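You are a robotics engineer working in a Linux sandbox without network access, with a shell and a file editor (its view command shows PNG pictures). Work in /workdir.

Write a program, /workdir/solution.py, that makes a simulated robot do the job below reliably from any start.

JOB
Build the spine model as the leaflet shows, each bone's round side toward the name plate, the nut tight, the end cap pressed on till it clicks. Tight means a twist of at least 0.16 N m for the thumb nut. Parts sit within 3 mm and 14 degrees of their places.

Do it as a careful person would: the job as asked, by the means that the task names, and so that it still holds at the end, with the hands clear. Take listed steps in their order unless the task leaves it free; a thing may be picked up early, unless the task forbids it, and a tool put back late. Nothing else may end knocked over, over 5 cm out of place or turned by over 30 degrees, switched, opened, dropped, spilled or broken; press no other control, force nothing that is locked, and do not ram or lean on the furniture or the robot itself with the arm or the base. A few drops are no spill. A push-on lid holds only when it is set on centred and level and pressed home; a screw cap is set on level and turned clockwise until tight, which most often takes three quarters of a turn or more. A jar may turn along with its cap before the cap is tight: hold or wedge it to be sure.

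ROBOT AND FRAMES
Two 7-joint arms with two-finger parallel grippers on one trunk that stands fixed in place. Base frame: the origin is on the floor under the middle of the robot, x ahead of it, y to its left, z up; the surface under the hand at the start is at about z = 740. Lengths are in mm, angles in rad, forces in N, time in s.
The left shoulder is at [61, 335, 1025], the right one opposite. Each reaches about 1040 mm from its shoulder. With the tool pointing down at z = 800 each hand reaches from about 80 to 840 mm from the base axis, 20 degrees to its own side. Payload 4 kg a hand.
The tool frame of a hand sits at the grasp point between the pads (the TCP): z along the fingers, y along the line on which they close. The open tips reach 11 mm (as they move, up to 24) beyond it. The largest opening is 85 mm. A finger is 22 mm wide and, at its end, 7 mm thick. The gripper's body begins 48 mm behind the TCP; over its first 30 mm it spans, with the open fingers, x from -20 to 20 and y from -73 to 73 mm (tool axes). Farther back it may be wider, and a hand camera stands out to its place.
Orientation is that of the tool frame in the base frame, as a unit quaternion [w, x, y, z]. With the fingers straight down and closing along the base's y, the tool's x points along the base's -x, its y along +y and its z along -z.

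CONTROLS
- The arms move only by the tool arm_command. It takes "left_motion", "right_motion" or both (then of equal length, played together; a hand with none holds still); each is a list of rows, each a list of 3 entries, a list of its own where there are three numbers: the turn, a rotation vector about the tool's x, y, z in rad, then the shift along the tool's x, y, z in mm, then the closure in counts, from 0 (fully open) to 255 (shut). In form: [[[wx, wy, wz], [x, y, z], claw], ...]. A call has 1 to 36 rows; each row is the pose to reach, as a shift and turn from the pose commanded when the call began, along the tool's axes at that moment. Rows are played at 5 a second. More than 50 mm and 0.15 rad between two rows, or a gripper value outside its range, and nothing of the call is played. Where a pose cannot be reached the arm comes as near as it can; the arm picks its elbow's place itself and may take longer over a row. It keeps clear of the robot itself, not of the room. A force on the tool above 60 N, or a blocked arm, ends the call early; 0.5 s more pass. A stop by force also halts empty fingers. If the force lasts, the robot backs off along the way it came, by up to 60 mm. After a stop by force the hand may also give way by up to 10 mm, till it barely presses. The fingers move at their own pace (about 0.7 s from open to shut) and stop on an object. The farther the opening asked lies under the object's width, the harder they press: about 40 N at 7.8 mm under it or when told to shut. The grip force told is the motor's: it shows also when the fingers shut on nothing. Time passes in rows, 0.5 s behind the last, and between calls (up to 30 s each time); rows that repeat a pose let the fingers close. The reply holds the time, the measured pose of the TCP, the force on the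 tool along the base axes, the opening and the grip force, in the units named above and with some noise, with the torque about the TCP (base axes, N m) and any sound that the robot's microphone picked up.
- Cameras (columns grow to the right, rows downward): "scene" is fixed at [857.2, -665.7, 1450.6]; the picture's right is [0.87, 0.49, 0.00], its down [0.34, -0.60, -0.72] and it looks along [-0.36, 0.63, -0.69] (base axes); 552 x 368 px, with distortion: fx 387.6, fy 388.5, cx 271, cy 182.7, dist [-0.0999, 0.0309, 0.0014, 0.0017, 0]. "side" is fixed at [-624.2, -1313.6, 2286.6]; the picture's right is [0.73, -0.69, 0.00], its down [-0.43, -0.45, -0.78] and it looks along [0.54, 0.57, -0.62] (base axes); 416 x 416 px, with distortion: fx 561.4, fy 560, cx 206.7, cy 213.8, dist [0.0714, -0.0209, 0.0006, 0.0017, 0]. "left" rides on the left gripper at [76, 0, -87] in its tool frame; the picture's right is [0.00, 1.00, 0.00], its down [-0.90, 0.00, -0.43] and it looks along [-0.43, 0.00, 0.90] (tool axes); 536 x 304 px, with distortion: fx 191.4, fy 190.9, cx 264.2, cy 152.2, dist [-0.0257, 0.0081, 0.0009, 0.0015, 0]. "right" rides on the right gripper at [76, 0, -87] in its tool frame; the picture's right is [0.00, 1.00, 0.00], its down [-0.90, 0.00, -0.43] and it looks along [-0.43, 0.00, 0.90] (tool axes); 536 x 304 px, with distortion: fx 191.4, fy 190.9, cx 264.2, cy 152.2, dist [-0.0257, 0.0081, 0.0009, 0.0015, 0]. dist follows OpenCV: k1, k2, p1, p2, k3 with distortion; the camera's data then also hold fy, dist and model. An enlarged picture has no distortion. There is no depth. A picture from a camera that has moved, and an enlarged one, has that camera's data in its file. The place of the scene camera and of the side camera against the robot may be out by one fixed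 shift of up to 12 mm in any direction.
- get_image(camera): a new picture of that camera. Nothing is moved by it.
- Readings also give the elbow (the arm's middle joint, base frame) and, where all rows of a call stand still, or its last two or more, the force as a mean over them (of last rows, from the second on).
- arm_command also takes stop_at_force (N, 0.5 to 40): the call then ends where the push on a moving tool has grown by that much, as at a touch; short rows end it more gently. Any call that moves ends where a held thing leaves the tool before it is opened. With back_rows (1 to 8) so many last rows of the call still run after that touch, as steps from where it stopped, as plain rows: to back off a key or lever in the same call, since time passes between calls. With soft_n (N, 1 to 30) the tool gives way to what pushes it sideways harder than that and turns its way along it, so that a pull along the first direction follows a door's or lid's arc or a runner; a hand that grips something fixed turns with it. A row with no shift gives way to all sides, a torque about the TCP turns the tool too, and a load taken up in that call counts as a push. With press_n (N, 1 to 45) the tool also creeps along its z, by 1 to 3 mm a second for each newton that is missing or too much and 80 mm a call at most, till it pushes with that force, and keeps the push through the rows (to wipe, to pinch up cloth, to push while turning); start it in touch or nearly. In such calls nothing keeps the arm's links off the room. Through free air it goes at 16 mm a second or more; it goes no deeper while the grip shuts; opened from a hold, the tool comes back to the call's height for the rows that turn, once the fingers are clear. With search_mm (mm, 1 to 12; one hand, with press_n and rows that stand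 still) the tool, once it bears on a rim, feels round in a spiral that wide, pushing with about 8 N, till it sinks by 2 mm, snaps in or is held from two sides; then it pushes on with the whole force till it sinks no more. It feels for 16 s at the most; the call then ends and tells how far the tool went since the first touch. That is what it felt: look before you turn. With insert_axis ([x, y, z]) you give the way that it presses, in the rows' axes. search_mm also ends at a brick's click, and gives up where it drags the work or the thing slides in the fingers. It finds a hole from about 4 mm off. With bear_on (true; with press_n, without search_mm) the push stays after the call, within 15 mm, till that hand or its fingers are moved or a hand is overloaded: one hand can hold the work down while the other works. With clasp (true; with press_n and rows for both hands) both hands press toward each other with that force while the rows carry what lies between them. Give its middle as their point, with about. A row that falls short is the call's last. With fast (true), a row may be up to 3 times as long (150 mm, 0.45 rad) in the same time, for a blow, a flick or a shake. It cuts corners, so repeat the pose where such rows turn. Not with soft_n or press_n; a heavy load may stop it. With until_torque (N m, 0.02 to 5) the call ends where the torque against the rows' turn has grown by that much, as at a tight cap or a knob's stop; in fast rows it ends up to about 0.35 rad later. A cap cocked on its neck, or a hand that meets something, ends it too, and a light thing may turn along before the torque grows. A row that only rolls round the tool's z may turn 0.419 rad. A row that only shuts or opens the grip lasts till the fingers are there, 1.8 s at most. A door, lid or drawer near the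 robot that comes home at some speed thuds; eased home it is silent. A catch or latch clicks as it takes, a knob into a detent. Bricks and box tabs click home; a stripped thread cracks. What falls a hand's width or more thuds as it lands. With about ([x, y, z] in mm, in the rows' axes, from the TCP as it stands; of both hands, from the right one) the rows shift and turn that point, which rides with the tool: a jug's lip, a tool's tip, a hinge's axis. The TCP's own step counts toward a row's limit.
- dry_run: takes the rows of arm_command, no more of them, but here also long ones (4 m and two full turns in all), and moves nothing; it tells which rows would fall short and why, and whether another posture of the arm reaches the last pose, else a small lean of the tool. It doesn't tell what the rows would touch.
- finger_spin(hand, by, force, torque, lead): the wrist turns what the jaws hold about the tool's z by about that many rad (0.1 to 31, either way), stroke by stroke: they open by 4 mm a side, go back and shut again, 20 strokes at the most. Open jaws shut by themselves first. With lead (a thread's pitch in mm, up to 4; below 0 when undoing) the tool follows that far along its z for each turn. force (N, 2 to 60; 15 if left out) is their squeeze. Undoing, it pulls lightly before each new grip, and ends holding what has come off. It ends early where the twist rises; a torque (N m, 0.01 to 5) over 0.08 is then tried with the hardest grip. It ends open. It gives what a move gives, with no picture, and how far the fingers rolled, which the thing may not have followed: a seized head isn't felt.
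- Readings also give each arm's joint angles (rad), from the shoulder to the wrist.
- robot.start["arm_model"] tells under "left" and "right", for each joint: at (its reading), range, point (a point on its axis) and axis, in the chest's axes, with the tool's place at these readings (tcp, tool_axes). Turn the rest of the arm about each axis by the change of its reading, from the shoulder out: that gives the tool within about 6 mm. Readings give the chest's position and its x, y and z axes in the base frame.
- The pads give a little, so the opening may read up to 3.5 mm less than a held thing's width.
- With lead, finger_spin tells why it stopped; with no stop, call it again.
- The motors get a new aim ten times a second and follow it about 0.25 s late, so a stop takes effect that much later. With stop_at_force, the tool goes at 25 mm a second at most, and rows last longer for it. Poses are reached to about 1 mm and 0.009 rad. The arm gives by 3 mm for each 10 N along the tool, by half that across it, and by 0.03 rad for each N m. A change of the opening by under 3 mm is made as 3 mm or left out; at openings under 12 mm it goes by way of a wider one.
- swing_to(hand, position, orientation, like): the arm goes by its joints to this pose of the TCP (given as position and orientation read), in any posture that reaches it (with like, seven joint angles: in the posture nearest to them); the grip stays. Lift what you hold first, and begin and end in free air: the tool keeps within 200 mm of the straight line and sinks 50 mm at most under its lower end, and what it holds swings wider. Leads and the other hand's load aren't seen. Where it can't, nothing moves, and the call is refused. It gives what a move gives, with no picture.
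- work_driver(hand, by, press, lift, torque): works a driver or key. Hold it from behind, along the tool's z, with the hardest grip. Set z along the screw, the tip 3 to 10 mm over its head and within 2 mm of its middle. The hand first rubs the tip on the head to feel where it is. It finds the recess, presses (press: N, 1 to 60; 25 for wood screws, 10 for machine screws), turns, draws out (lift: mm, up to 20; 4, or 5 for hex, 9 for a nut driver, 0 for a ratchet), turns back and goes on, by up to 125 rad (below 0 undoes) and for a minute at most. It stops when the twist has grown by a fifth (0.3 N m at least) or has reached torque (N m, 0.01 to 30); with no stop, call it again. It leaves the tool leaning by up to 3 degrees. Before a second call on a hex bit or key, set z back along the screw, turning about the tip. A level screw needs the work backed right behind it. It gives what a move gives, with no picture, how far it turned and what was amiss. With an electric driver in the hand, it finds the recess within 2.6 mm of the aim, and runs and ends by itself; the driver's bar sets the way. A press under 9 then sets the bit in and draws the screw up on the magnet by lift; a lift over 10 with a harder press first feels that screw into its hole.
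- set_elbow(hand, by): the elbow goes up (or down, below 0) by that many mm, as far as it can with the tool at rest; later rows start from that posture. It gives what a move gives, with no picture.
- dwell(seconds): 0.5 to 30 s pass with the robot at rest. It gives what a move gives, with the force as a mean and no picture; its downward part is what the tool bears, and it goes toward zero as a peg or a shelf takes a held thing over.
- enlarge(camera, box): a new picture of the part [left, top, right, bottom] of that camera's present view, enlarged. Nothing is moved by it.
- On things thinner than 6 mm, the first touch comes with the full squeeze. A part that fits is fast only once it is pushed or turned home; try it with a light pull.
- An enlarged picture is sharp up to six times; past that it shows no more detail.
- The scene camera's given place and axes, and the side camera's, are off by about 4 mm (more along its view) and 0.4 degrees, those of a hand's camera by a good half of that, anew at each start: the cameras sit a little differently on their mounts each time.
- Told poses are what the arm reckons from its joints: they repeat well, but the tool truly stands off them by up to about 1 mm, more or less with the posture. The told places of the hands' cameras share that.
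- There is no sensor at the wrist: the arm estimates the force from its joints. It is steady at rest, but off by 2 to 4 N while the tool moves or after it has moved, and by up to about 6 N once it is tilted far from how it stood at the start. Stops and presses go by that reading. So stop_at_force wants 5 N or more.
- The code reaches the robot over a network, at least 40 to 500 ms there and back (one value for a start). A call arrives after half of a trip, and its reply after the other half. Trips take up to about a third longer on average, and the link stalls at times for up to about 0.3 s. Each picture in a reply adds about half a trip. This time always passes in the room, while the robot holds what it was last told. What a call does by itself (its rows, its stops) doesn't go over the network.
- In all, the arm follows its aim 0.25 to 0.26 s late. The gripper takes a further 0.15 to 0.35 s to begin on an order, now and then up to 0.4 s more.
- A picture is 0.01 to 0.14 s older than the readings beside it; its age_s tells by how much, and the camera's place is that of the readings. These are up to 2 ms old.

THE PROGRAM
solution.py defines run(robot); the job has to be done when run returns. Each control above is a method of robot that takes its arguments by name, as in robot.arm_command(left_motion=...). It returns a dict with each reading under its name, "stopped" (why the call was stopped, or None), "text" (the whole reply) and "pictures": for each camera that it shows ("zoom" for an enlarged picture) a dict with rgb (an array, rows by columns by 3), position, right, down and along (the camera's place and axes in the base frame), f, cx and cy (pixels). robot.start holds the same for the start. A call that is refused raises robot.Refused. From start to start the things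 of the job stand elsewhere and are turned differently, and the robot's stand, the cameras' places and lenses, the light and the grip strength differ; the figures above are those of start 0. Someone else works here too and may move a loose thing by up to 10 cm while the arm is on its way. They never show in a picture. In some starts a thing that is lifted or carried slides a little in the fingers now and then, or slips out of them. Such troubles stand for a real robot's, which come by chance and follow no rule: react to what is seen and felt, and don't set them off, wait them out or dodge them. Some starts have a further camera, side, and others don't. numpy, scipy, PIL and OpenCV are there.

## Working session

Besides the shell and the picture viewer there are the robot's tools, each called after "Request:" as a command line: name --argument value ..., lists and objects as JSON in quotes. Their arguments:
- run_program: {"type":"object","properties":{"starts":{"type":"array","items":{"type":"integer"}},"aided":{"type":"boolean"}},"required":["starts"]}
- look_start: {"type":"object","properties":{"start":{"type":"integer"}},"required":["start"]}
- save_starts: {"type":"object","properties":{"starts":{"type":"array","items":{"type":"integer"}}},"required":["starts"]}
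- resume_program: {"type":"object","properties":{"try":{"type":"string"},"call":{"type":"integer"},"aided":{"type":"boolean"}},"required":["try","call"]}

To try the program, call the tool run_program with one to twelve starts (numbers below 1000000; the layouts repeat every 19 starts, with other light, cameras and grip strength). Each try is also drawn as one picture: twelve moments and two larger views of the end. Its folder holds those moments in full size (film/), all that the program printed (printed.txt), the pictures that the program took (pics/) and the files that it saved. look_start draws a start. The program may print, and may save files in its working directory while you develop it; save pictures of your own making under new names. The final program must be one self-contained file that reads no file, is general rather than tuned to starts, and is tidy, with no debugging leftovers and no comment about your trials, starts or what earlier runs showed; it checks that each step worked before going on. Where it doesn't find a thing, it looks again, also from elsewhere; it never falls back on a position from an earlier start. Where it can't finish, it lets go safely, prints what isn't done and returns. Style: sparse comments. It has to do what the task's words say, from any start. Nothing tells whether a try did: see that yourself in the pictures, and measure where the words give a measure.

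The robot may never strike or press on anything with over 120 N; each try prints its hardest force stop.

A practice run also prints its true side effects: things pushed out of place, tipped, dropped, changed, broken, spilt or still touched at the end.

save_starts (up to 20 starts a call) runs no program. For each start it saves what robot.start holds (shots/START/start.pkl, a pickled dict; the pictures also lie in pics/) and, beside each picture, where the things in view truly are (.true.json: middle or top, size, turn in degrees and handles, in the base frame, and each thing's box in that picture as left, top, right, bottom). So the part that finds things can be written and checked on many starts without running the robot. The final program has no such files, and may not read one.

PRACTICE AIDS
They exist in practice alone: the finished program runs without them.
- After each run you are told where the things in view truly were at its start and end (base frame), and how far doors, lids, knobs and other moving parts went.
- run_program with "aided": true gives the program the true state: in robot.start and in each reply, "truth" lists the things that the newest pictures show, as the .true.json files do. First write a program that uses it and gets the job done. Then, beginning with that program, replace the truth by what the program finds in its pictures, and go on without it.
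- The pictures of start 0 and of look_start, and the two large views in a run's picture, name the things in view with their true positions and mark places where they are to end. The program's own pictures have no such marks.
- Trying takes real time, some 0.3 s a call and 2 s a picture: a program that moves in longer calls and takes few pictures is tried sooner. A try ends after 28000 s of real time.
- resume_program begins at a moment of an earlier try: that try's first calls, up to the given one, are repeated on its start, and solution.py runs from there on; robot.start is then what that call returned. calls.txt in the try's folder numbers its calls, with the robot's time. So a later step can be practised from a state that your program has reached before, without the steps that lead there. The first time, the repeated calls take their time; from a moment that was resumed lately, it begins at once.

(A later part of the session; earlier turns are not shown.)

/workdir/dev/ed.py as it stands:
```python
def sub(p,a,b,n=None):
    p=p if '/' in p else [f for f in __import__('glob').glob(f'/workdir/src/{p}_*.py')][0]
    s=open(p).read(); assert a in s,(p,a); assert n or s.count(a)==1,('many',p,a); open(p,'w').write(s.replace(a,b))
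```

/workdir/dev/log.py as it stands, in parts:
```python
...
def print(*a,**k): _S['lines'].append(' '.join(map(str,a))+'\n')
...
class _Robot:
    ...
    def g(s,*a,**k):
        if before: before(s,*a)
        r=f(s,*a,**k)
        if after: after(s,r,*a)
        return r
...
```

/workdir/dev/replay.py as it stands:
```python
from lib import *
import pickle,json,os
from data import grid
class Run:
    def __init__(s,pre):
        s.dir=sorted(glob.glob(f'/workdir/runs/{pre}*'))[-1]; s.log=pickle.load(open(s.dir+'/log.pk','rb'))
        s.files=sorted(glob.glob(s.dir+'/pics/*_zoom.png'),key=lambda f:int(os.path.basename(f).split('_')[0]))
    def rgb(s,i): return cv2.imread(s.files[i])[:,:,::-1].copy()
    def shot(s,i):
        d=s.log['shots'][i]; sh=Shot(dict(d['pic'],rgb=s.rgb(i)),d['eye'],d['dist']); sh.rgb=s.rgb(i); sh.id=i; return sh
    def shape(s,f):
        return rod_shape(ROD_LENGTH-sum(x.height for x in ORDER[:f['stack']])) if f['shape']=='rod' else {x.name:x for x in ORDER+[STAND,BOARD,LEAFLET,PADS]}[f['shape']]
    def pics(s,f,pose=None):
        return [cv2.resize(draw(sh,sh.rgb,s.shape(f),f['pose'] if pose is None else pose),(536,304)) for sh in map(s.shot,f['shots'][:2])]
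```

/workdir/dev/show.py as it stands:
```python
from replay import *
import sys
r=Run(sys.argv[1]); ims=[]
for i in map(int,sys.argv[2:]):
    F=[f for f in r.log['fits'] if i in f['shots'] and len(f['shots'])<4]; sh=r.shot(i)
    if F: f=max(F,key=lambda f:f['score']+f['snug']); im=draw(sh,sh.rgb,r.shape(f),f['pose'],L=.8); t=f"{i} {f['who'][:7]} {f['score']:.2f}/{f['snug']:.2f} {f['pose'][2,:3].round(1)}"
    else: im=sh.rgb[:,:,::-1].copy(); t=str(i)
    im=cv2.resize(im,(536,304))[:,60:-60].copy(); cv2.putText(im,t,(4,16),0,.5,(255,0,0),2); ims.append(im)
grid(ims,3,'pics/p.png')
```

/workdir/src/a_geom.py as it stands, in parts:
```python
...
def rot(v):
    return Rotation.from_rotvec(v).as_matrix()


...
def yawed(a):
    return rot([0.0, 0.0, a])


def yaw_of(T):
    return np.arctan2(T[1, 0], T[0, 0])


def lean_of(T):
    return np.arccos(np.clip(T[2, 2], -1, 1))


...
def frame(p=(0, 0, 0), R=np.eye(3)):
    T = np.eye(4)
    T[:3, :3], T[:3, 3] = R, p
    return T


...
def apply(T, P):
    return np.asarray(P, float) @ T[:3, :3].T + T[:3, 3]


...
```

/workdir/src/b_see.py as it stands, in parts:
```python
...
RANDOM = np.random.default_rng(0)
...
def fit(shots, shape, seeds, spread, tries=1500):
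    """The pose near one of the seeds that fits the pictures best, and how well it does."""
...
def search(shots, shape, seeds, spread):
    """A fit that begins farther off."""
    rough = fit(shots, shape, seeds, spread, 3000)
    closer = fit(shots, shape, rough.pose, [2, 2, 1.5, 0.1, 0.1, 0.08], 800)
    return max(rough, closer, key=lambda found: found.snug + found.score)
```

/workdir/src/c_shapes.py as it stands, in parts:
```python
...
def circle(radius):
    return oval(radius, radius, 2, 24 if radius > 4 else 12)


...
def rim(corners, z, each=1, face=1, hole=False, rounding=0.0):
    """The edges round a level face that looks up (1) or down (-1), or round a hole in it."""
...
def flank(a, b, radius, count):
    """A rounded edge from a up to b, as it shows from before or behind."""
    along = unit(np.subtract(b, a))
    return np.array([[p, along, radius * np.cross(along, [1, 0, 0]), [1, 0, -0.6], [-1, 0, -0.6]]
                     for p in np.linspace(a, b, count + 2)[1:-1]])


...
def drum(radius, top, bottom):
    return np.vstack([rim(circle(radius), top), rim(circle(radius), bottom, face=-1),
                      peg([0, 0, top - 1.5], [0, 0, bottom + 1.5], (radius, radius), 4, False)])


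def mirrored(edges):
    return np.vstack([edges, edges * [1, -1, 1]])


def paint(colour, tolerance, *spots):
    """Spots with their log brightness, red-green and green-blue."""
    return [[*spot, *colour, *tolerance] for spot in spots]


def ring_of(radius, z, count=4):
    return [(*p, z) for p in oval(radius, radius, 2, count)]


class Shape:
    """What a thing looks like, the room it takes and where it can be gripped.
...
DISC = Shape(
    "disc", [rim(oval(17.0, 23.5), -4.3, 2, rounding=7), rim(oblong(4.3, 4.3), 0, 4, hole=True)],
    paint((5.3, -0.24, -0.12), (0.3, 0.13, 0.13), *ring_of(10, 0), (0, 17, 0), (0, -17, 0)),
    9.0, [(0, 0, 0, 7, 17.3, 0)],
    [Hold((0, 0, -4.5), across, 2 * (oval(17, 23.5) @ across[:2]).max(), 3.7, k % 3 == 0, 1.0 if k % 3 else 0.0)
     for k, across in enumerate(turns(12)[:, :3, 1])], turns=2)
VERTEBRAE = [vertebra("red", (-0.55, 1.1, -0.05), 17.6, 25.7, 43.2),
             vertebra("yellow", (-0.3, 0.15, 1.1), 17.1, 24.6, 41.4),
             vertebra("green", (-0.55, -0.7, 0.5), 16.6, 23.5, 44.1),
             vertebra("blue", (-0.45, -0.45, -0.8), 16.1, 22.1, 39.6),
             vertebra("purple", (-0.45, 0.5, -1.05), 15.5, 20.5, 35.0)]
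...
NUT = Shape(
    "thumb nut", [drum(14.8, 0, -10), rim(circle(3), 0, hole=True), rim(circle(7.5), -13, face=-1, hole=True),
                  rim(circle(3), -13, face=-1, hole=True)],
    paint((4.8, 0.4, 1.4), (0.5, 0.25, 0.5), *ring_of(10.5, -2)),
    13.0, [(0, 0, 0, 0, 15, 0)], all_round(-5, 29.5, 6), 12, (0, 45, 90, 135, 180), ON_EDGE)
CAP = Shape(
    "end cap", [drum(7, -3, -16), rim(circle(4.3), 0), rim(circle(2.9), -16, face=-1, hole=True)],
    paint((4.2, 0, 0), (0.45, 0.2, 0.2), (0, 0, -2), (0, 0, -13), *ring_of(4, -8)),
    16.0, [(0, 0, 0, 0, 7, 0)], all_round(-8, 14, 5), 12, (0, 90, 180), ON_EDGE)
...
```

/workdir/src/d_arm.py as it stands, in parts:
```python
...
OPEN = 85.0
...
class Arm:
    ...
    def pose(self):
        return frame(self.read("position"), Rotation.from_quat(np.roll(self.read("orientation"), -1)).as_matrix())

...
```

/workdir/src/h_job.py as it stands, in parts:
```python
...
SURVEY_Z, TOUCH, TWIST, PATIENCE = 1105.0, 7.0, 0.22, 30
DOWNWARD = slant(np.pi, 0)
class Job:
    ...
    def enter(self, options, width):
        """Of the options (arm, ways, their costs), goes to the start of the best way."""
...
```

View /workdir/pics/p.png

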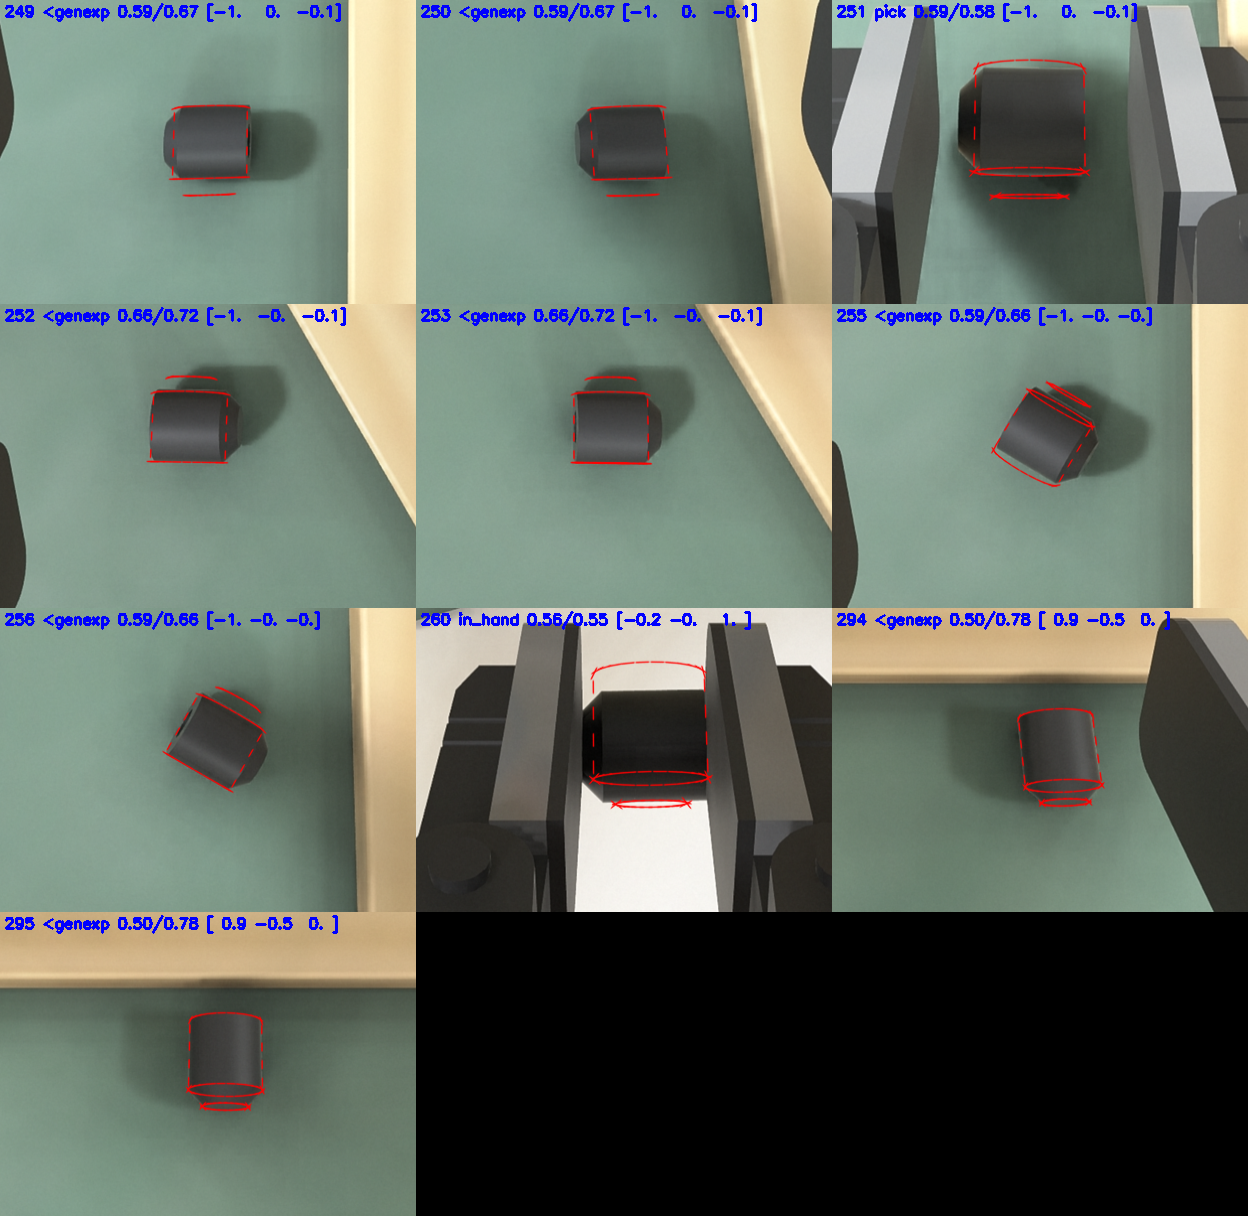

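```bash
cd /workdir && export OMP_NUM_THREADS=1 OPENBLAS_NUM_THREADS=1; cat dev/lib.py | head -30; cat dev/t29.py; grep -h "measured.* end ca" runs/03[3-6]*/log.txt | grep -v "(0 0 1)" | cut -c1-100; grep -l "measured.* end ca" runs/0[23]*/log.txt | xargs grep "measured.* end ca" | grep -v "(0 0 1)" | cut -c1-130 | grep -v "runs/03[3-6]"
```

```text
import glob,numpy as np
for f in sorted(glob.glob('/workdir/src/*.py')): exec(compile(open(f).read(),f,'exec'))
def draw(shot,rgb,shape,pose,k=1,col=(0,0,255),im=None,L=.4):
    if im is None: im=cv2.resize(rgb[:,:,::-1],None,fx=k,fy=k,interpolation=cv2.INTER_CUBIC)
    r,a,w=(v[0] for v in shot.edges(shape,pose[None])); t=unit(np.cross(a,r))
    def px(r): c=r@shot.axes.T; return np.clip(((shot.centre+shot.f*c[:,:2]/c[:,2:]+.5)*k-.5)*16,-1e6,1e6).astype(int)
    for u,v,ww in zip(px(r-L*t),px(r+L*t),w):
        if ww>.1: cv2.line(im,tuple(map(int,u)),tuple(map(int,v)),col,1,cv2.LINE_AA,4)
    return im
def shape_of(n):
    for s in ORDER+[STAND]:
        if s.name in n: return s
def truth_pose(t):
    s=shape_of(t['name']); R=yawed(np.radians(t['yaw']+90)); off=9 if s is SACRUM else 24 if s in VERTEBRAE else 8 if s is STAND else 0
    z=t['centre'][2]+s.height/2-(2.5 if s in VERTEBRAE else 0) if t['tilt'] else t['foot_top_z'][0]+s.height
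    return frame(np.array([*t['centre'][:2],z])-off*R[:,0],R)
from rebuild import *
import sys
M={}
for pre in sorted(glob.glob('runs/031*'))[int(sys.argv[1])::2]:
    r=Run(os.path.basename(pre)); done=set()
    for f in r.log['fits']:
        if f['who']=='measure' and f['shape']!='disc' and f['score']>.35 and f['shape'] not in done and lean_of(f['pose'])<.3:
            done.add(f['shape']); s=r.shape(f); sh=[r.shot(i) for i in f['shots']]; mid=apply(f['pose'],s.middle); v=[]
            for lean in s.leans:
                rs=s.rests(lean) if lean else f['pose'][None].copy(); rs[:,:3,3]=mid-rs[:,:3,:3]@s.middle
                g=search(sh,s,rs,[4,4,2.5,.15,.15,.12]); v.append((g.snug+g.score)*(lean==0 or lean_of(g.pose)>.5))
            M.setdefault('vert' if 'vert' in s.name else s.name,[]).append(round(float(v[0]-max(v[1:])),2))
for k,v in M.items(): print(k,sorted(v)[:8],len(v))
[1806|980]   measured True end ca (484.5 135.3 749.2) (-0.99 0 -0.15) 0.59 # 249
[1858|1005]   measured True end ca (483 143.8 748.8) (-1 0 -0.09) 0.66 # 252
[1910|1030]   measured True end ca (482.1 148.1 747.6) (-1 0 -0.01) 0.59 # 255
[2062|1127]   measured True end ca (499.4 -266 748.1) (-0.01 -0.01 -1) 0.69 # 286
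[2110|1150]   measured True end ca (493.7 -259.5 750.6) (0.44 -0.53 -0.72) 0.69 # 289
[2121|1157]   measured True end ca (494.1 -260.5 750.6) (0.46 -0.56 -0.69) 0.58 # 291
[2170|1182]   measured True end ca (494.2 -261.3 747.1) (0.87 -0.5 0.02) 0.49 # 294
[1624|868]   measured True end ca (474.7 -190.9 756.9) (-1 0 0.04) 0.63 # 221
```

```bash
cd /workdir && export OMP_NUM_THREADS=1 OPENBLAS_NUM_THREADS=1; grep -h -c "" /dev/null; grep "measured.* end ca" runs/*/log.txt | grep -v "(0 0 1)" | cut -c1-40 | uniq | cut -d: -f1 | uniq -c; cat > dev/t30.py <<'E'
from rebuild import *
def cone(r0,z0,r1,z1,n=2):
    return np.vstack([mirrored(flank([0,r0,z0],[0,r1,z1],0,n))])
old=[drum(7,-3,-16),rim(circle(4.3),0),rim(circle(2.9),-16,face=-1,hole=True)]
mk=lambda e,sp:Shape('end cap',e,paint((4.2,0,0),(0.45,0.2,0.2),*sp),16.,[(0,0,0,0,7,0)],(),12,(0,90,180))
sp0=[(0,0,-2),(0,0,-13),*ring_of(4,-8)]
sp1=[(0,0,-1),*ring_of(3,-1.5),*ring_of(5,-4),*ring_of(5,-14)]
V={'old':mk(old,sp0),'spots':mk(old,sp1),'cone':mk(old+[cone(7,-3,4.3,0,4)],sp1)}
for run,ids in [('036_start67',(249,250)),('036_start67',(252,253)),('036_start67',(255,256)),('036_start67',(294,295)),('036_start8',(221,222))]:
    r=Run(run); sh=[r.shot(i) for i in ids]
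    f=max([f for f in r.log['fits'] if ids[0] in f['shots']],key=lambda f:f['score']+f['snug']); mid=apply(f['pose'],CAP.middle)
    for n,s in V.items():
        out=[]
        for k in range(4):
            R=yawed(k*np.pi/2)@f['pose'][:3,:3]; g=search(sh,s,frame(mid-R@s.middle,R),[2,2,2,.1,.1,.1]); out.append(f'{g.score:.2f}/{g.snug:.2f}')
        print(ids,n,*out)
E
dev/py dev/t30.py
```

```text
0
      7 runs/036_start67/log.txt
      1 runs/036_start8/log.txt
(249, 250) old 0.61/0.67 0.52/0.53 0.63/0.62 0.62/0.72
(249, 250) spots 0.56/0.67 0.51/0.52 0.57/0.57 0.62/0.70
(249, 250) cone 0.52/0.59 0.42/0.54 0.55/0.55 0.66/0.72
(252, 253) old 0.66/0.71 0.57/0.53 0.59/0.70 0.63/0.79
(252, 253) spots 0.60/0.70 0.53/0.53 0.53/0.70 0.62/0.79
(252, 253) cone 0.56/0.67 0.47/0.50 0.48/0.51 0.65/0.75
(255, 256) old 0.59/0.65 0.57/0.59 0.59/0.55 0.66/0.79
(255, 256) spots 0.55/0.66 0.51/0.59 0.55/0.57 0.66/0.79
(255, 256) cone 0.54/0.61 0.49/0.48 0.51/0.50 0.69/0.75
(294, 295) old 0.50/0.77 0.58/0.60 0.47/0.60 0.58/0.64
(294, 295) spots 0.50/0.77 0.53/0.59 0.42/0.51 0.54/0.63
(294, 295) cone 0.54/0.73 0.45/0.55 0.42/0.52 0.45/0.61
(221, 222) old 0.63/0.70 0.47/0.61 0.49/0.64 0.53/0.54
(221, 222) spots 0.60/0.70 0.41/0.60 0.50/0.61 0.44/0.55
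(221, 222) cone 0.59/0.70 0.41/0.61 0.47/0.64 0.43/0.57
```

```bash
cd /workdir && export OMP_NUM_THREADS=1 OPENBLAS_NUM_THREADS=1; cat > /tmp/e.py <<'E'
from ed import sub
sub('c','''    "end cap", [drum(7, -3, -16), rim(circle(4.3), 0), rim(circle(2.9), -16, face=-1, hole=True)],
    paint((4.2, 0, 0), (0.45, 0.2, 0.2), (0, 0, -2), (0, 0, -13), *ring_of(4, -8)),''',
'''    "end cap", [drum(7, -3, -16), mirrored(flank([0, 7, -3], [0, 4.3, 0], 0, 4)), rim(circle(4.3), 0),
                rim(circle(2.9), -16, face=-1, hole=True)],
    paint((4.2, 0, 0), (0.45, 0.2, 0.2), (0, 0, -1), *ring_of(3, -1.5), *ring_of(5, -4), *ring_of(5, -14)),''')
sub('f','''            seeds.append(rests)
''','''            seeds += np.array_split(rests, min(len(rests), 4) if shape.small else 1)
''')
sub('f','0.06 * (lean_of(found.pose) < 0.35)','0.08 * (lean_of(found.pose) < 0.35)')
sub('d','-4.5 < self.width - width < 3 and','-4.5 < self.width - width < min(3, 0.1 * width) and')
sub('h','''    def survey(self):
''','''    def hover(self, arm, x, y):
        """Brings the open hand over this place or, failing that, farther out on its own side."""
        steps = np.arange(4)
        ways = [[frame([x, y + 50 * k * arm.side, SURVEY_Z], DOWNWARD)] for k in steps]
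        self.enter([(arm, ways, 10 * steps)], OPEN)

    def survey(self):
''')
sub('h','shift = RANDOM.uniform([-110, -120, 0], [0, 120, 0]) * (self.surveys > 0)','ahead, left = RANDOM.uniform([-110, -120], [0, 120]) * (self.surveys > 0)')
sub('h','self.enter([(arm, [[frame(shift + [x, y, SURVEY_Z], DOWNWARD)]], 0)], OPEN)','self.hover(arm, x + ahead, y + left)')
sub('h','self.enter([(arm, [[frame([330, 340 * arm.side, SURVEY_Z], DOWNWARD)]], 0)], OPEN)','self.hover(arm, 330, 340 * arm.side)')
E
dev/py /tmp/e.py; (dev/py dev/t29.py 0 & dev/py dev/t29.py 1; wait); grep -h -A3 "PICK" runs/03[1-6]*/log.txt | awk '/PICK/{n=$3; for(i=1;i<=NF;i++) if($i=="w") w=$(i+1)} /held/{printf "%s %.1f\n", substr(n,1,3), $3-w}' | sort -k1,1 -k2,2n | awk '{a[$1]=a[$1]" "$2} END{for(k in a){n=split(a[k],v," "); print k,n,v[1],v[2],v[int(n/2)],v[n-2],v[n-1],v[n]}}'; cat dev/t6.py; nproc
```

```text
sacrum [0.47, 0.63, 0.66, 0.69, 0.7, 0.81] 6
vert [0.17, 0.18, 0.21, 0.22, 0.22, 0.22, 0.23, 0.23] 30
steel collar [0.49, 0.5, 0.5, 0.54, 0.54, 0.61] 6
thumb nut [0.27, 0.37, 0.37, 0.44, 0.46] 5
end cap [0.14, 0.17, 0.17, 0.2, 0.23] 5
sacrum [0.57, 0.63, 0.66, 0.72, 0.73, 0.77] 6
vert [0.14, 0.14, 0.15, 0.15, 0.19, 0.19, 0.2, 0.2] 30
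steel collar [0.27, 0.37, 0.46, 0.69, 0.7, 0.7] 6
thumb nut [0.37, 0.41, 0.43, 0.43, 0.45, 0.5] 6
end cap [0.15, 0.18, 0.19, 0.21, 0.22] 5
end 26 -0.5 -0.5 0.0 1.9 1.9 1.9
blu 23 -43.6 0.3 0.4 0.5 0.6 0.6
gre 23 0.3 0.3 0.4 0.5 0.5 0.5
sac 56 -59.5 -59.5 0.0 1.4 2.7 2.9
red 24 -0.1 -0.1 0.0 0.1 0.1 0.1
dis 118 -47.0 -47.0 -0.3 0.1 0.1 0.1
yel 29 0.0 0.0 0.2 0.3 0.3 0.4
thu 27 -29.5 -29.5 -0.3 0.5 0.5 0.5
pur 26 -40.4 0.2 0.4 0.4 0.4 0.4
ste 22 -1.6 -1.6 -0.4 0.0 0.1 0.1
# first survey of each run against the truth of its layout
from replay import *
from fake import truth,true_scene
import sys,time
for pre in sys.argv[1:]:
    r=Run(pre); n=int(r.dir.split('start')[-1])%19; t0=time.time()
    sh=[r.shot(i) for i in range(22)]; sh=[s for s in sh if s.scale<3]
    wide=sh[::5]; near=[s for s in sh if s not in wide]
    sc=Scene(); sc.find_stand(wide,near); T=true_scene(n)
    seen=[]; f=sc.sightings
    def rec(shot,shapes):
        for s in f(shot,shapes): seen.append(s); yield s
    sc.sightings=rec; sc.find_parts(near)
    out=[]
    for s in dict.fromkeys(ORDER):
        ts=[t for t in T.loose if t.shape is s]
        good=[max([v for v,x in seen if x.shape is s and norm(x.middle-t.middle)<10],default=0) for t in ts]
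        bad=max([(v,*map(int,x.middle),int(np.degrees(lean_of(x.pose)))) for v,x in seen if x.shape is s and all(norm(x.middle-t.middle)>=10 for t in ts) and all(norm(x.middle-t.middle)>t.shape.radius for t in T.loose if t.shape.radius>s.radius)],default=(0,0,0))
        got=sum(any(x.shape is s and norm(x.middle-t.middle)<10 for x in sc.loose) for t in ts)
        out.append(f"{s.name[:3]} {min(good):.2f}/{bad[0]:.2f}"+('' if got==len(ts) else ' MISS')+(str(bad[1:]) if bad[0]>min(good)-.1 else ''))
    print(n,'stand',(sc.stand-T.stand)[:2,3].round(1),np.degrees(yaw_of(sc.stand)).round(1),' '.join(out),f'{time.time()-t0:.0f}s')
1
```

```bash
cd /workdir && ls runs/036_start67 runs/036_start67/film | head -40; head -c 1500 runs/036_start67/printed.txt; grep "finger_spin" runs/036_start67/calls.txt | cut -c1-300; for d in runs/03[1-6]*; do echo "$(basename $d) $(grep -E '^\S+ spin' $d/log.txt | awk '{printf "%s ", $3}') | $(grep SURVEY $d/log.txt | sed 's/.*stand ([^)]*) (\([^)]*\)).*/\1/' | tr '\n' ' ')"; done
```

```text
runs/036_start67:
calls.txt
film
film.png
log.pk
log.txt
pics
printed.txt
solution.py

runs/036_start67/film:
00_0s.png
01_72s.png
02_129s.png
03_206s.png
04_322s.png
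05_497s.png
06_765s.png
07_954s.png
08_1180s.png
09_1456s.png
10_1866s.png
11_2242s.png
laid thumb nut (-183 132 -16) 0
laid thumb nut (-213 59 -8) 90
laid thumb nut (-213 59 -16) 180
no plan thumb nut
laid steel collar (-183 132 -18) 0
laid steel collar (-123 119 -12) 90
laid end cap (-183 132 -15) 0
laid end cap (-123 269 -16) 90
setup ends at call 211
calls 1221 cpu 219 troubles 20 | The spine model is built.

951 1648.7 s finger_spin
954 1705.5 s finger_spin
957 1771.2 s finger_spin
960 1788.7 s finger_spin
031_start60  | -0.5 0.2 -0.6 -0.1 0.3 -0.9 -0.6 -0.7 -0.6 -0.1 -0.5 -0.3 -0.4 -0.1 -0.8 
031_start61 12.566 12.566 12.13 0.017 model  | 0.1 
031_start62 12.566 12.566 12.008 0.297 model  | 0.4 
031_start63 12.566 12.566 12.566 0.035 0.157 model  | 0.6 
031_start64 12.566 12.566 12.566 0.192 0.279 model  | 0.2 0.3 0.6 
031_start67  | -0.2 -0.1 -0.2 0 0 0.1 0 -0.1 0 -0.1 0 0 -0.1 
031_start68 12.566 12.566 12.008 0.436 model  | 0.5 0.9 0.4 
031_start69 12.566 12.566 12.566 0.035 0.297 model  | 0.2 0.1 0.2 0.8 0.2 
031_start71 12.566 12.566 11.956 0.017 model  | -0.2 -0.1 0 
031_start72 12.566 12.566 12.06 0.017 model  | -0.5 
031_start73 12.566 12.566 11.903 0.017 model  | 0.3 0.2 
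031_start74 12.566 12.566 12.147 0.698 model  | 0.3 
032_start63  | 0.6 0.5 
032_start74  | 0.2 0.6 
033_start13  | -0.7 
033_start2  | 0 
034_start13 12.566 12.566 12.165 0.157 model  | -0.7 -0.6 -0.4 -0.2 
034_start67  | -0.1 -0.5 -0.7 -0.4 -0.1 -0.1 -0.1 -0.1 -0.1 -0.6 -0.3 -0.2 
035_start67 12.566 12.566 12.566 0.035 0.297 model  | -0.4 0.1 0 
035_start8 12.566 12.566 12.235 0.698 model  | 0.5 0.5 0.1 
036_start67 12.566 12.566 12.13 0.14 model  | -0.3 -0.4 0.1 -4.8 
036_start8 12.566 12.566 11.903 0.698 model  | 0.5 0.1 0.3 0.1 
```

```bash
cd /workdir && export OMP_NUM_THREADS=1 OPENBLAS_NUM_THREADS=1; cat > dev/t31.py <<'E'
from rebuild import *
import sys
for d in sorted(sum((glob.glob(f'runs/{p}*') for p in sys.argv[1:]),[])):
    r=Run(os.path.basename(d)); F=[f for f in r.log['fits'] if f['who']=='measure' and f['shape']=='thumb nut' and f['stack']>=14]
    if len(F)<2: continue
    out=[]
    for f in F:
        sh=[r.shot(i) for i in f['shots']]; p=f['pose'][:3,3]
        a=fit(sh,VERTEBRAE[4],frame([p[0],p[1],763+229.5]),[.5,.5,1,0,0,.15],2500); b=fit(sh,DISC,frame([p[0],p[1],763+238.5]),[.5,.5,1,0,0,.15],2500)
        out.append(f'{np.degrees(yaw_of(a.pose)):.1f}({a.score:.1f}) {np.degrees(yaw_of(b.pose)):.1f}({b.score:.1f}) z{p[2]:.1f}')
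    S=[(o.get('fingers rolled'),np.round(o[a['hand']+'_wrist_torque'][2],2)) for n,name,a,o in r.log['calls'] if name=='finger_spin']
    print(d[5:],' -> '.join(out),[s[0] for s in S][2:])
E
dev/py dev/t31.py 026 031 034 035 036
```

```text
026_start38 -1.8(0.1) -0.7(0.1) z1029.1 -> 1.4(0.1) -0.1(0.1) z1024.3 [12.235]
026_start39 0.7(0.1) -0.4(0.1) z1030.4 -> 10.4(0.1) 1.3(0.1) z1024.5 [12.566, 0.035]
026_start40 0.7(0.1) -0.0(0.1) z1030.1 -> -13.2(0.0) -1.9(0.1) z1024.2 [12.078]
026_start46 -2.1(0.1) -0.1(0.1) z1030.6 -> -3.0(0.1) -1.0(0.1) z1024.1 [12.566, 0.035]
026_start47 0.1(0.1) -1.2(0.1) z1030.3 -> -1.7(0.1) 0.2(0.1) z1024.3 [12.566, 0.035]
026_start51 -0.4(0.1) 0.0(0.1) z1030.0 -> -2.7(0.1) 6.6(0.1) z1023.8 [12.165]
031_start61 0.5(0.1) 10.0(0.1) z1028.6 -> -1.9(0.1) -0.3(0.1) z1024.0 [12.13, 0.017]
031_start62 -0.5(0.1) -1.8(0.1) z1030.7 -> -0.6(0.1) 5.6(0.1) z1023.7 [12.008, 0.297]
031_start63 2.3(0.1) 1.8(0.1) z1029.5 -> 0.2(0.1) -1.6(0.1) z1024.1 [12.566, 0.035, 0.157]
031_start64 0.4(0.1) -6.0(0.1) z1030.4 -> 0.2(0.1) 0.7(0.1) z1029.7 -> 0.6(0.1) -4.4(0.1) z1023.6 [12.566, 0.192, 0.279]
031_start68 1.0(0.1) -0.8(0.1) z1029.9 -> -0.3(0.1) -1.8(0.1) z1024.6 [12.008, 0.436]
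031_start69 1.6(0.1) 9.5(0.1) z1030.1 -> 1.2(0.1) 0.5(0.1) z1024.1 [12.566, 0.035, 0.297]
031_start71 -0.1(0.1) 3.3(0.1) z1030.3 -> 0.2(0.1) -0.2(0.1) z1030.0 -> -0.2(0.1) 0.1(0.1) z1023.6 [11.956, 0.017]
031_start72 -0.5(0.1) 1.2(0.1) z1029.5 -> -0.5(0.1) 7.2(0.1) z1029.8 -> -0.5(0.1) -1.3(0.1) z1029.6 -> -1.0(0.1) 4.0(0.1) z1029.8 -> -0.8(0.1) -1.0(0.1) z1030.0 -> -1.0(0.1) -5.0(0.1) z1029.7 -> 1.8(0.1) -1.9(0.1) z1029.7 -> -8.1(0.1) -2.6(0.1) z1023.5 [12.06, 0.017]
031_start73 0.0(0.1) 2.0(0.1) z1030.4 -> -0.2(0.1) -2.0(0.1) z1023.8 [11.903, 0.017]
031_start74 0.8(0.1) 1.6(0.1) z1030.6 -> 2.7(0.1) -13.8(0.1) z1023.6 [12.147, 0.698]
034_start13 -0.2(0.1) 0.6(0.1) z1030.7 -> 0.4(0.1) 0.3(0.1) z1024.6 [12.165, 0.157]
035_start67 -0.4(0.1) 7.6(0.1) z1030.1 -> -2.4(0.1) 0.1(0.1) z1022.7 [12.566, 0.035, 0.297]
035_start8 -0.1(0.1) -10.0(0.1) z1030.3 -> 1.3(0.1) -8.8(0.1) z1023.9 [12.235, 0.698]
036_start67 1.5(0.1) 0.5(0.1) z1026.7 -> -4.0(0.1) -10.3(0.1) z1020.0 [12.13, 0.14]
036_start8 0.3(0.1) 1.3(0.1) z1026.2 -> 0.4(0.1) -2.0(0.1) z1020.5 [11.903, 0.698]
```

```bash
cd /workdir && export OMP_NUM_THREADS=1 OPENBLAS_NUM_THREADS=1; dev/py dev/show.py 036_start67 238 239 243 244 245 247 22 23 258; grep "thumb" runs/036_start67/log.txt | head -20 | cut -c1-120
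```

```text
[72|46]   measure thumb  0.84/0.58 d (0.1 0.4 0) (0 0 0) # 22
[72|46]   measured True thumb  (728.7 -129.9 755.5) (0 0 1) 0.84 # 22
[72|46] PICK thumb nut right pitch 15 w 29.5 at (728.7 -129.9 755.5) lean 0 ASIDE
[85|51]   pick thumb  0.80/0.52 d (-0.6 0.2 0) (0 0 0) # 24
[107|66]   measure thumb  0.88/0.65 d (-0.3 0.2 0) (0 0 0) # 25
[107|66]   measured True thumb  (420.7 6.2 746.5) (0 0 1) 0.88 # 25
[107|66] PICK thumb nut right pitch 45 w 29.5 at (420.7 6.2 746.5) lean 0 ASIDE
[120|71]   pick thumb  0.91/0.53 d (-0.1 -0.8 -0.1) (0 0 0) # 27
[156|90]   measured True thumb  (393.5 -71.2 755.2) (-0.71 -0.71 -0.03) 0.68 # 28
[156|90] PICK thumb nut right pitch 136 w 29.5 at (393.5 -71.2 755.2) lean 91 ASIDE
[173|97]   pick thumb  0.58/0.50 d (0.7 -0.5 0) (0 0 0) # 30
[210|119]   measure thumb  0.89/0.51 d (-0.2 -0.2 0) (0 0 0) # 31
[210|119]   measured True thumb  (387.4 -71 746.5) (0 0 1) 0.89 # 31
[1556|923]   measure thumb  0.89/0.48 d (-0.7 -0.1 0) (0 0 0) # 238
[1556|923]   measured True thumb  (388.7 -71.9 746.5) (0 0 1) 0.89 # 238
[1556|923] PICK thumb nut right pitch 30 w 29.5 at (388.7 -71.9 746.5) lean 0 
[1567|928]   pick thumb  0.86/0.53 d (-0.4 1 -0.1) (0 0 0) # 240
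[1577|937]   in_hand thumb  0.76/0.61 d (0.5 1.2 0) (0 0 0) # 243
[1577|937]   in_hand thumb  0.81/0.45 d (0.2 0.6 -2.5) (1 -1 0) # 243
[1587|945]   mount thumb  0.88/0.54 d (-0.4 0.5 -0.3) (0 0 0) # 244
```

View /workdir/pics/p.png

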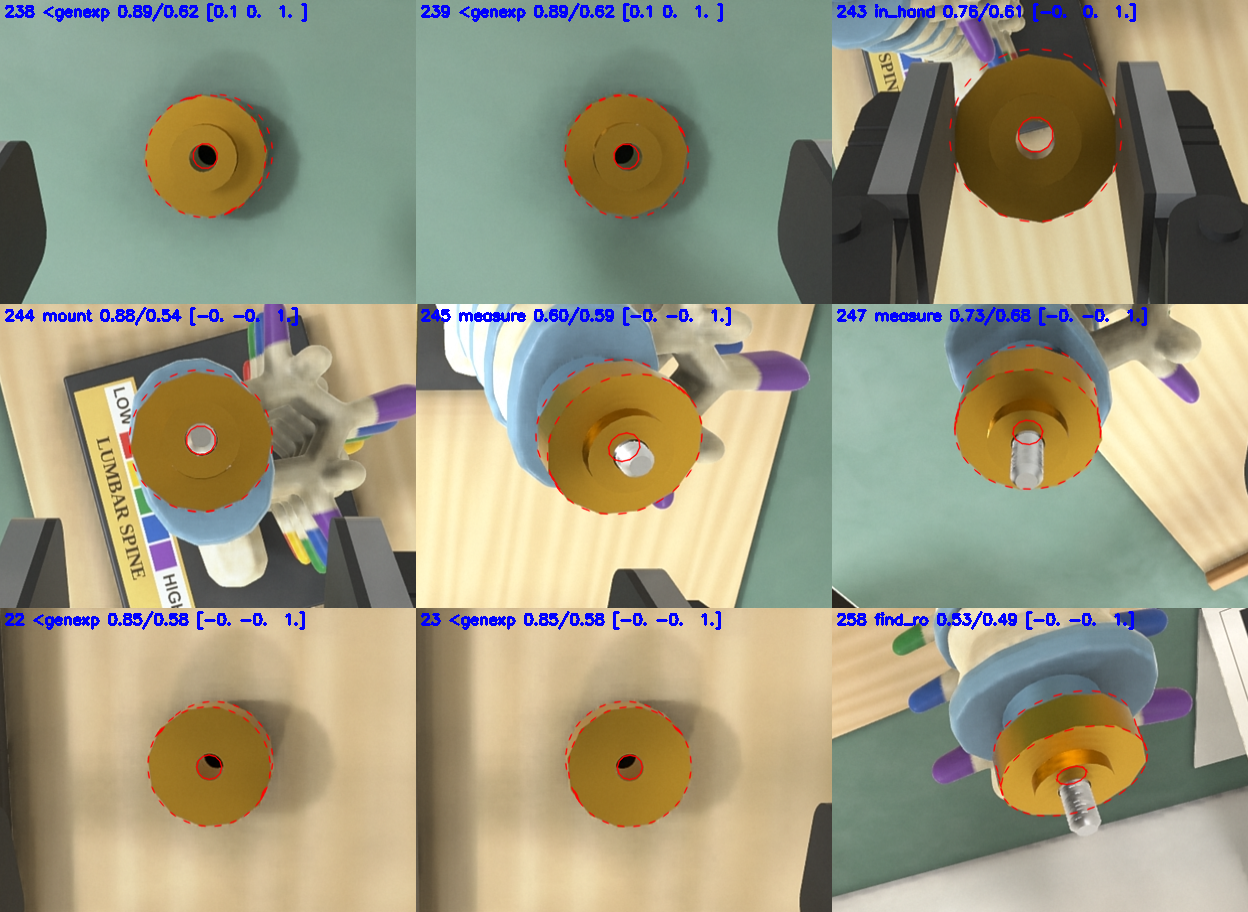

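```bash
cd /workdir && export OMP_NUM_THREADS=1 OPENBLAS_NUM_THREADS=1; cat > dev/t32.py <<'E'
from rebuild import *
import sys
BOSS=Shape('boss',[rim(circle(7.5),0,hole=True)])
for d in sorted(sum((glob.glob(f'runs/{p}*') for p in sys.argv[1:]),[])):
    r=Run(os.path.basename(d)); F=[f for f in r.log['fits'] if f['who']=='measure' and f['shape']=='thumb nut' and f['stack']<14 and f['spread'][2]==0 and f['score']>.5]
    for f in F:
        sh=[r.shot(i) for i in f['shots']]; mid=apply(f['pose'],NUT.middle); R=rot([0,np.pi,0])
        g=search(sh,NUT,frame(mid-R@NUT.middle,R),[4,4,2.5,.15,.15,.12]); u=search(sh,NUT,f['pose'],[4,4,2.5,.15,.15,.12])
        b=fit(sh,BOSS,f['pose'],[.7,.7,1,0,0,0],300)
        print(d[5:],f['shots'][0],f'up {u.score:.2f}/{u.snug:.2f} z{u.pose[2,3]-f["pose"][2,3]:.1f} flip {g.score:.2f}/{g.snug:.2f} boss {b.score:.2f}/{b.snug:.2f}')
E
dev/py dev/t32.py 026 031 034 035 036
```

```text
026_start38 184 up 0.85/0.77 z-1.6 flip 0.49/0.56 boss 0.02/0.30
026_start39 116 up 0.85/0.62 z0.1 flip 0.54/0.50 boss 0.06/0.25
026_start40 122 up 0.88/0.65 z-2.2 flip 0.56/0.51 boss 0.02/0.19
026_start47 152 up 0.88/0.60 z0.7 flip 0.56/0.50 boss 0.01/0.13
026_start51 116 up 0.86/0.63 z-1.3 flip 0.55/0.47 boss -0.01/0.15
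031_start61 122 up 0.87/0.69 z-0.7 flip 0.57/0.58 boss 0.05/0.43
031_start62 119 up 0.86/0.63 z-1.5 flip 0.55/0.56 boss 0.08/0.42
031_start63 122 up 0.87/0.64 z-1.3 flip 0.55/0.55 boss 0.31/0.28
031_start64 164 up 0.87/0.63 z-0.6 flip 0.55/0.44 boss 0.01/0.14
031_start67 188 up 0.88/0.62 z-1.3 flip 0.56/0.49 boss -0.01/0.17
031_start67 211 up 0.61/0.56 z-3.7 flip 0.47/0.49 boss 0.20/0.36
031_start67 213 up 0.60/0.55 z-4.5 flip 0.47/0.49 boss 0.22/0.33
031_start67 215 up 0.90/0.62 z-2.9 flip 0.70/0.53 boss 0.36/0.42
031_start67 237 up 0.74/0.58 z-4.2 flip 0.71/0.51 boss 0.56/0.38
031_start67 239 up 0.90/0.62 z-2.1 flip 0.70/0.53 boss 0.37/0.40
031_start67 241 up 0.90/0.61 z-3.4 flip 0.70/0.52 boss 0.36/0.41
031_start67 263 up 0.90/0.62 z-4.0 flip 0.70/0.52 boss 0.36/0.45
031_start67 265 up 0.60/0.55 z-4.9 flip 0.45/0.47 boss 0.22/0.34
031_start67 267 up 0.60/0.57 z-2.9 flip 0.47/0.50 boss 0.21/0.45
031_start68 172 up 0.86/0.72 z-1.1 flip 0.55/0.54 boss 0.07/0.29
031_start69 209 up 0.86/0.63 z-0.1 flip 0.55/0.50 boss -0.03/0.21
031_start71 180 up 0.84/0.61 z-0.1 flip 0.54/0.48 boss 0.06/0.37
031_start72 119 up 0.85/0.74 z-0.4 flip 0.55/0.57 boss 0.13/0.39
031_start73 146 up 0.87/0.63 z-1.8 flip 0.56/0.53 boss 0.06/0.23
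031_start74 113 up 0.88/0.73 z-0.7 flip 0.56/0.51 boss 0.02/0.17
034_start13 22 up 0.89/0.68 z0.6 flip 0.56/0.52 boss 0.04/0.23
034_start13 24 up 0.88/0.72 z0.4 flip 0.57/0.57 boss 0.04/0.25
034_start13 26 up 0.89/0.68 z0.5 flip 0.57/0.53 boss 0.07/0.29
034_start13 198 up 0.82/0.69 z-0.3 flip 0.54/0.56 boss 0.04/0.25
034_start67 22 up 0.84/0.57 z-0.9 flip 0.55/0.47 boss 0.04/0.16
034_start67 24 up 0.88/0.64 z-0.8 flip 0.55/0.48 boss 0.02/0.14
034_start67 26 up 0.85/0.59 z-0.6 flip 0.55/0.45 boss 0.01/0.15
035_start67 22 up 0.85/0.59 z-0.7 flip 0.56/0.50 boss 0.03/0.13
035_start67 25 up 0.89/0.63 z0.0 flip 0.57/0.49 boss -0.01/0.15
035_start67 27 up 0.89/0.62 z-0.7 flip 0.57/0.46 boss -0.01/0.14
035_start67 29 up 0.89/0.62 z-0.0 flip 0.57/0.45 boss -0.01/0.16
035_start67 179 up 0.88/0.64 z-1.3 flip 0.57/0.48 boss 0.00/0.16
035_start8 25 up 0.89/0.59 z0.5 flip 0.58/0.53 boss 0.06/0.36
035_start8 27 up 0.89/0.63 z0.3 flip 0.59/0.56 boss 0.14/0.38
035_start8 29 up 0.89/0.60 z1.3 flip 0.57/0.54 boss 0.04/0.38
035_start8 184 up 0.87/0.60 z-0.0 flip 0.57/0.46 boss 0.01/0.14
036_start67 22 up 0.85/0.55 z-1.3 flip 0.55/0.46 boss 0.03/0.14
036_start67 25 up 0.89/0.67 z-1.1 flip 0.58/0.49 boss -0.00/0.15
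036_start67 31 up 0.88/0.63 z-2.2 flip 0.72/0.58 boss 0.39/0.41
036_start67 238 up 0.89/0.59 z-2.4 flip 0.74/0.51 boss 0.48/0.42
036_start8 25 up 0.89/0.63 z0.2 flip 0.57/0.53 boss 0.08/0.28
036_start8 31 up 0.84/0.58 z-2.2 flip 0.71/0.57 boss 0.43/0.49
036_start8 210 up 0.84/0.61 z-2.3 flip 0.71/0.59 boss 0.39/0.52
```

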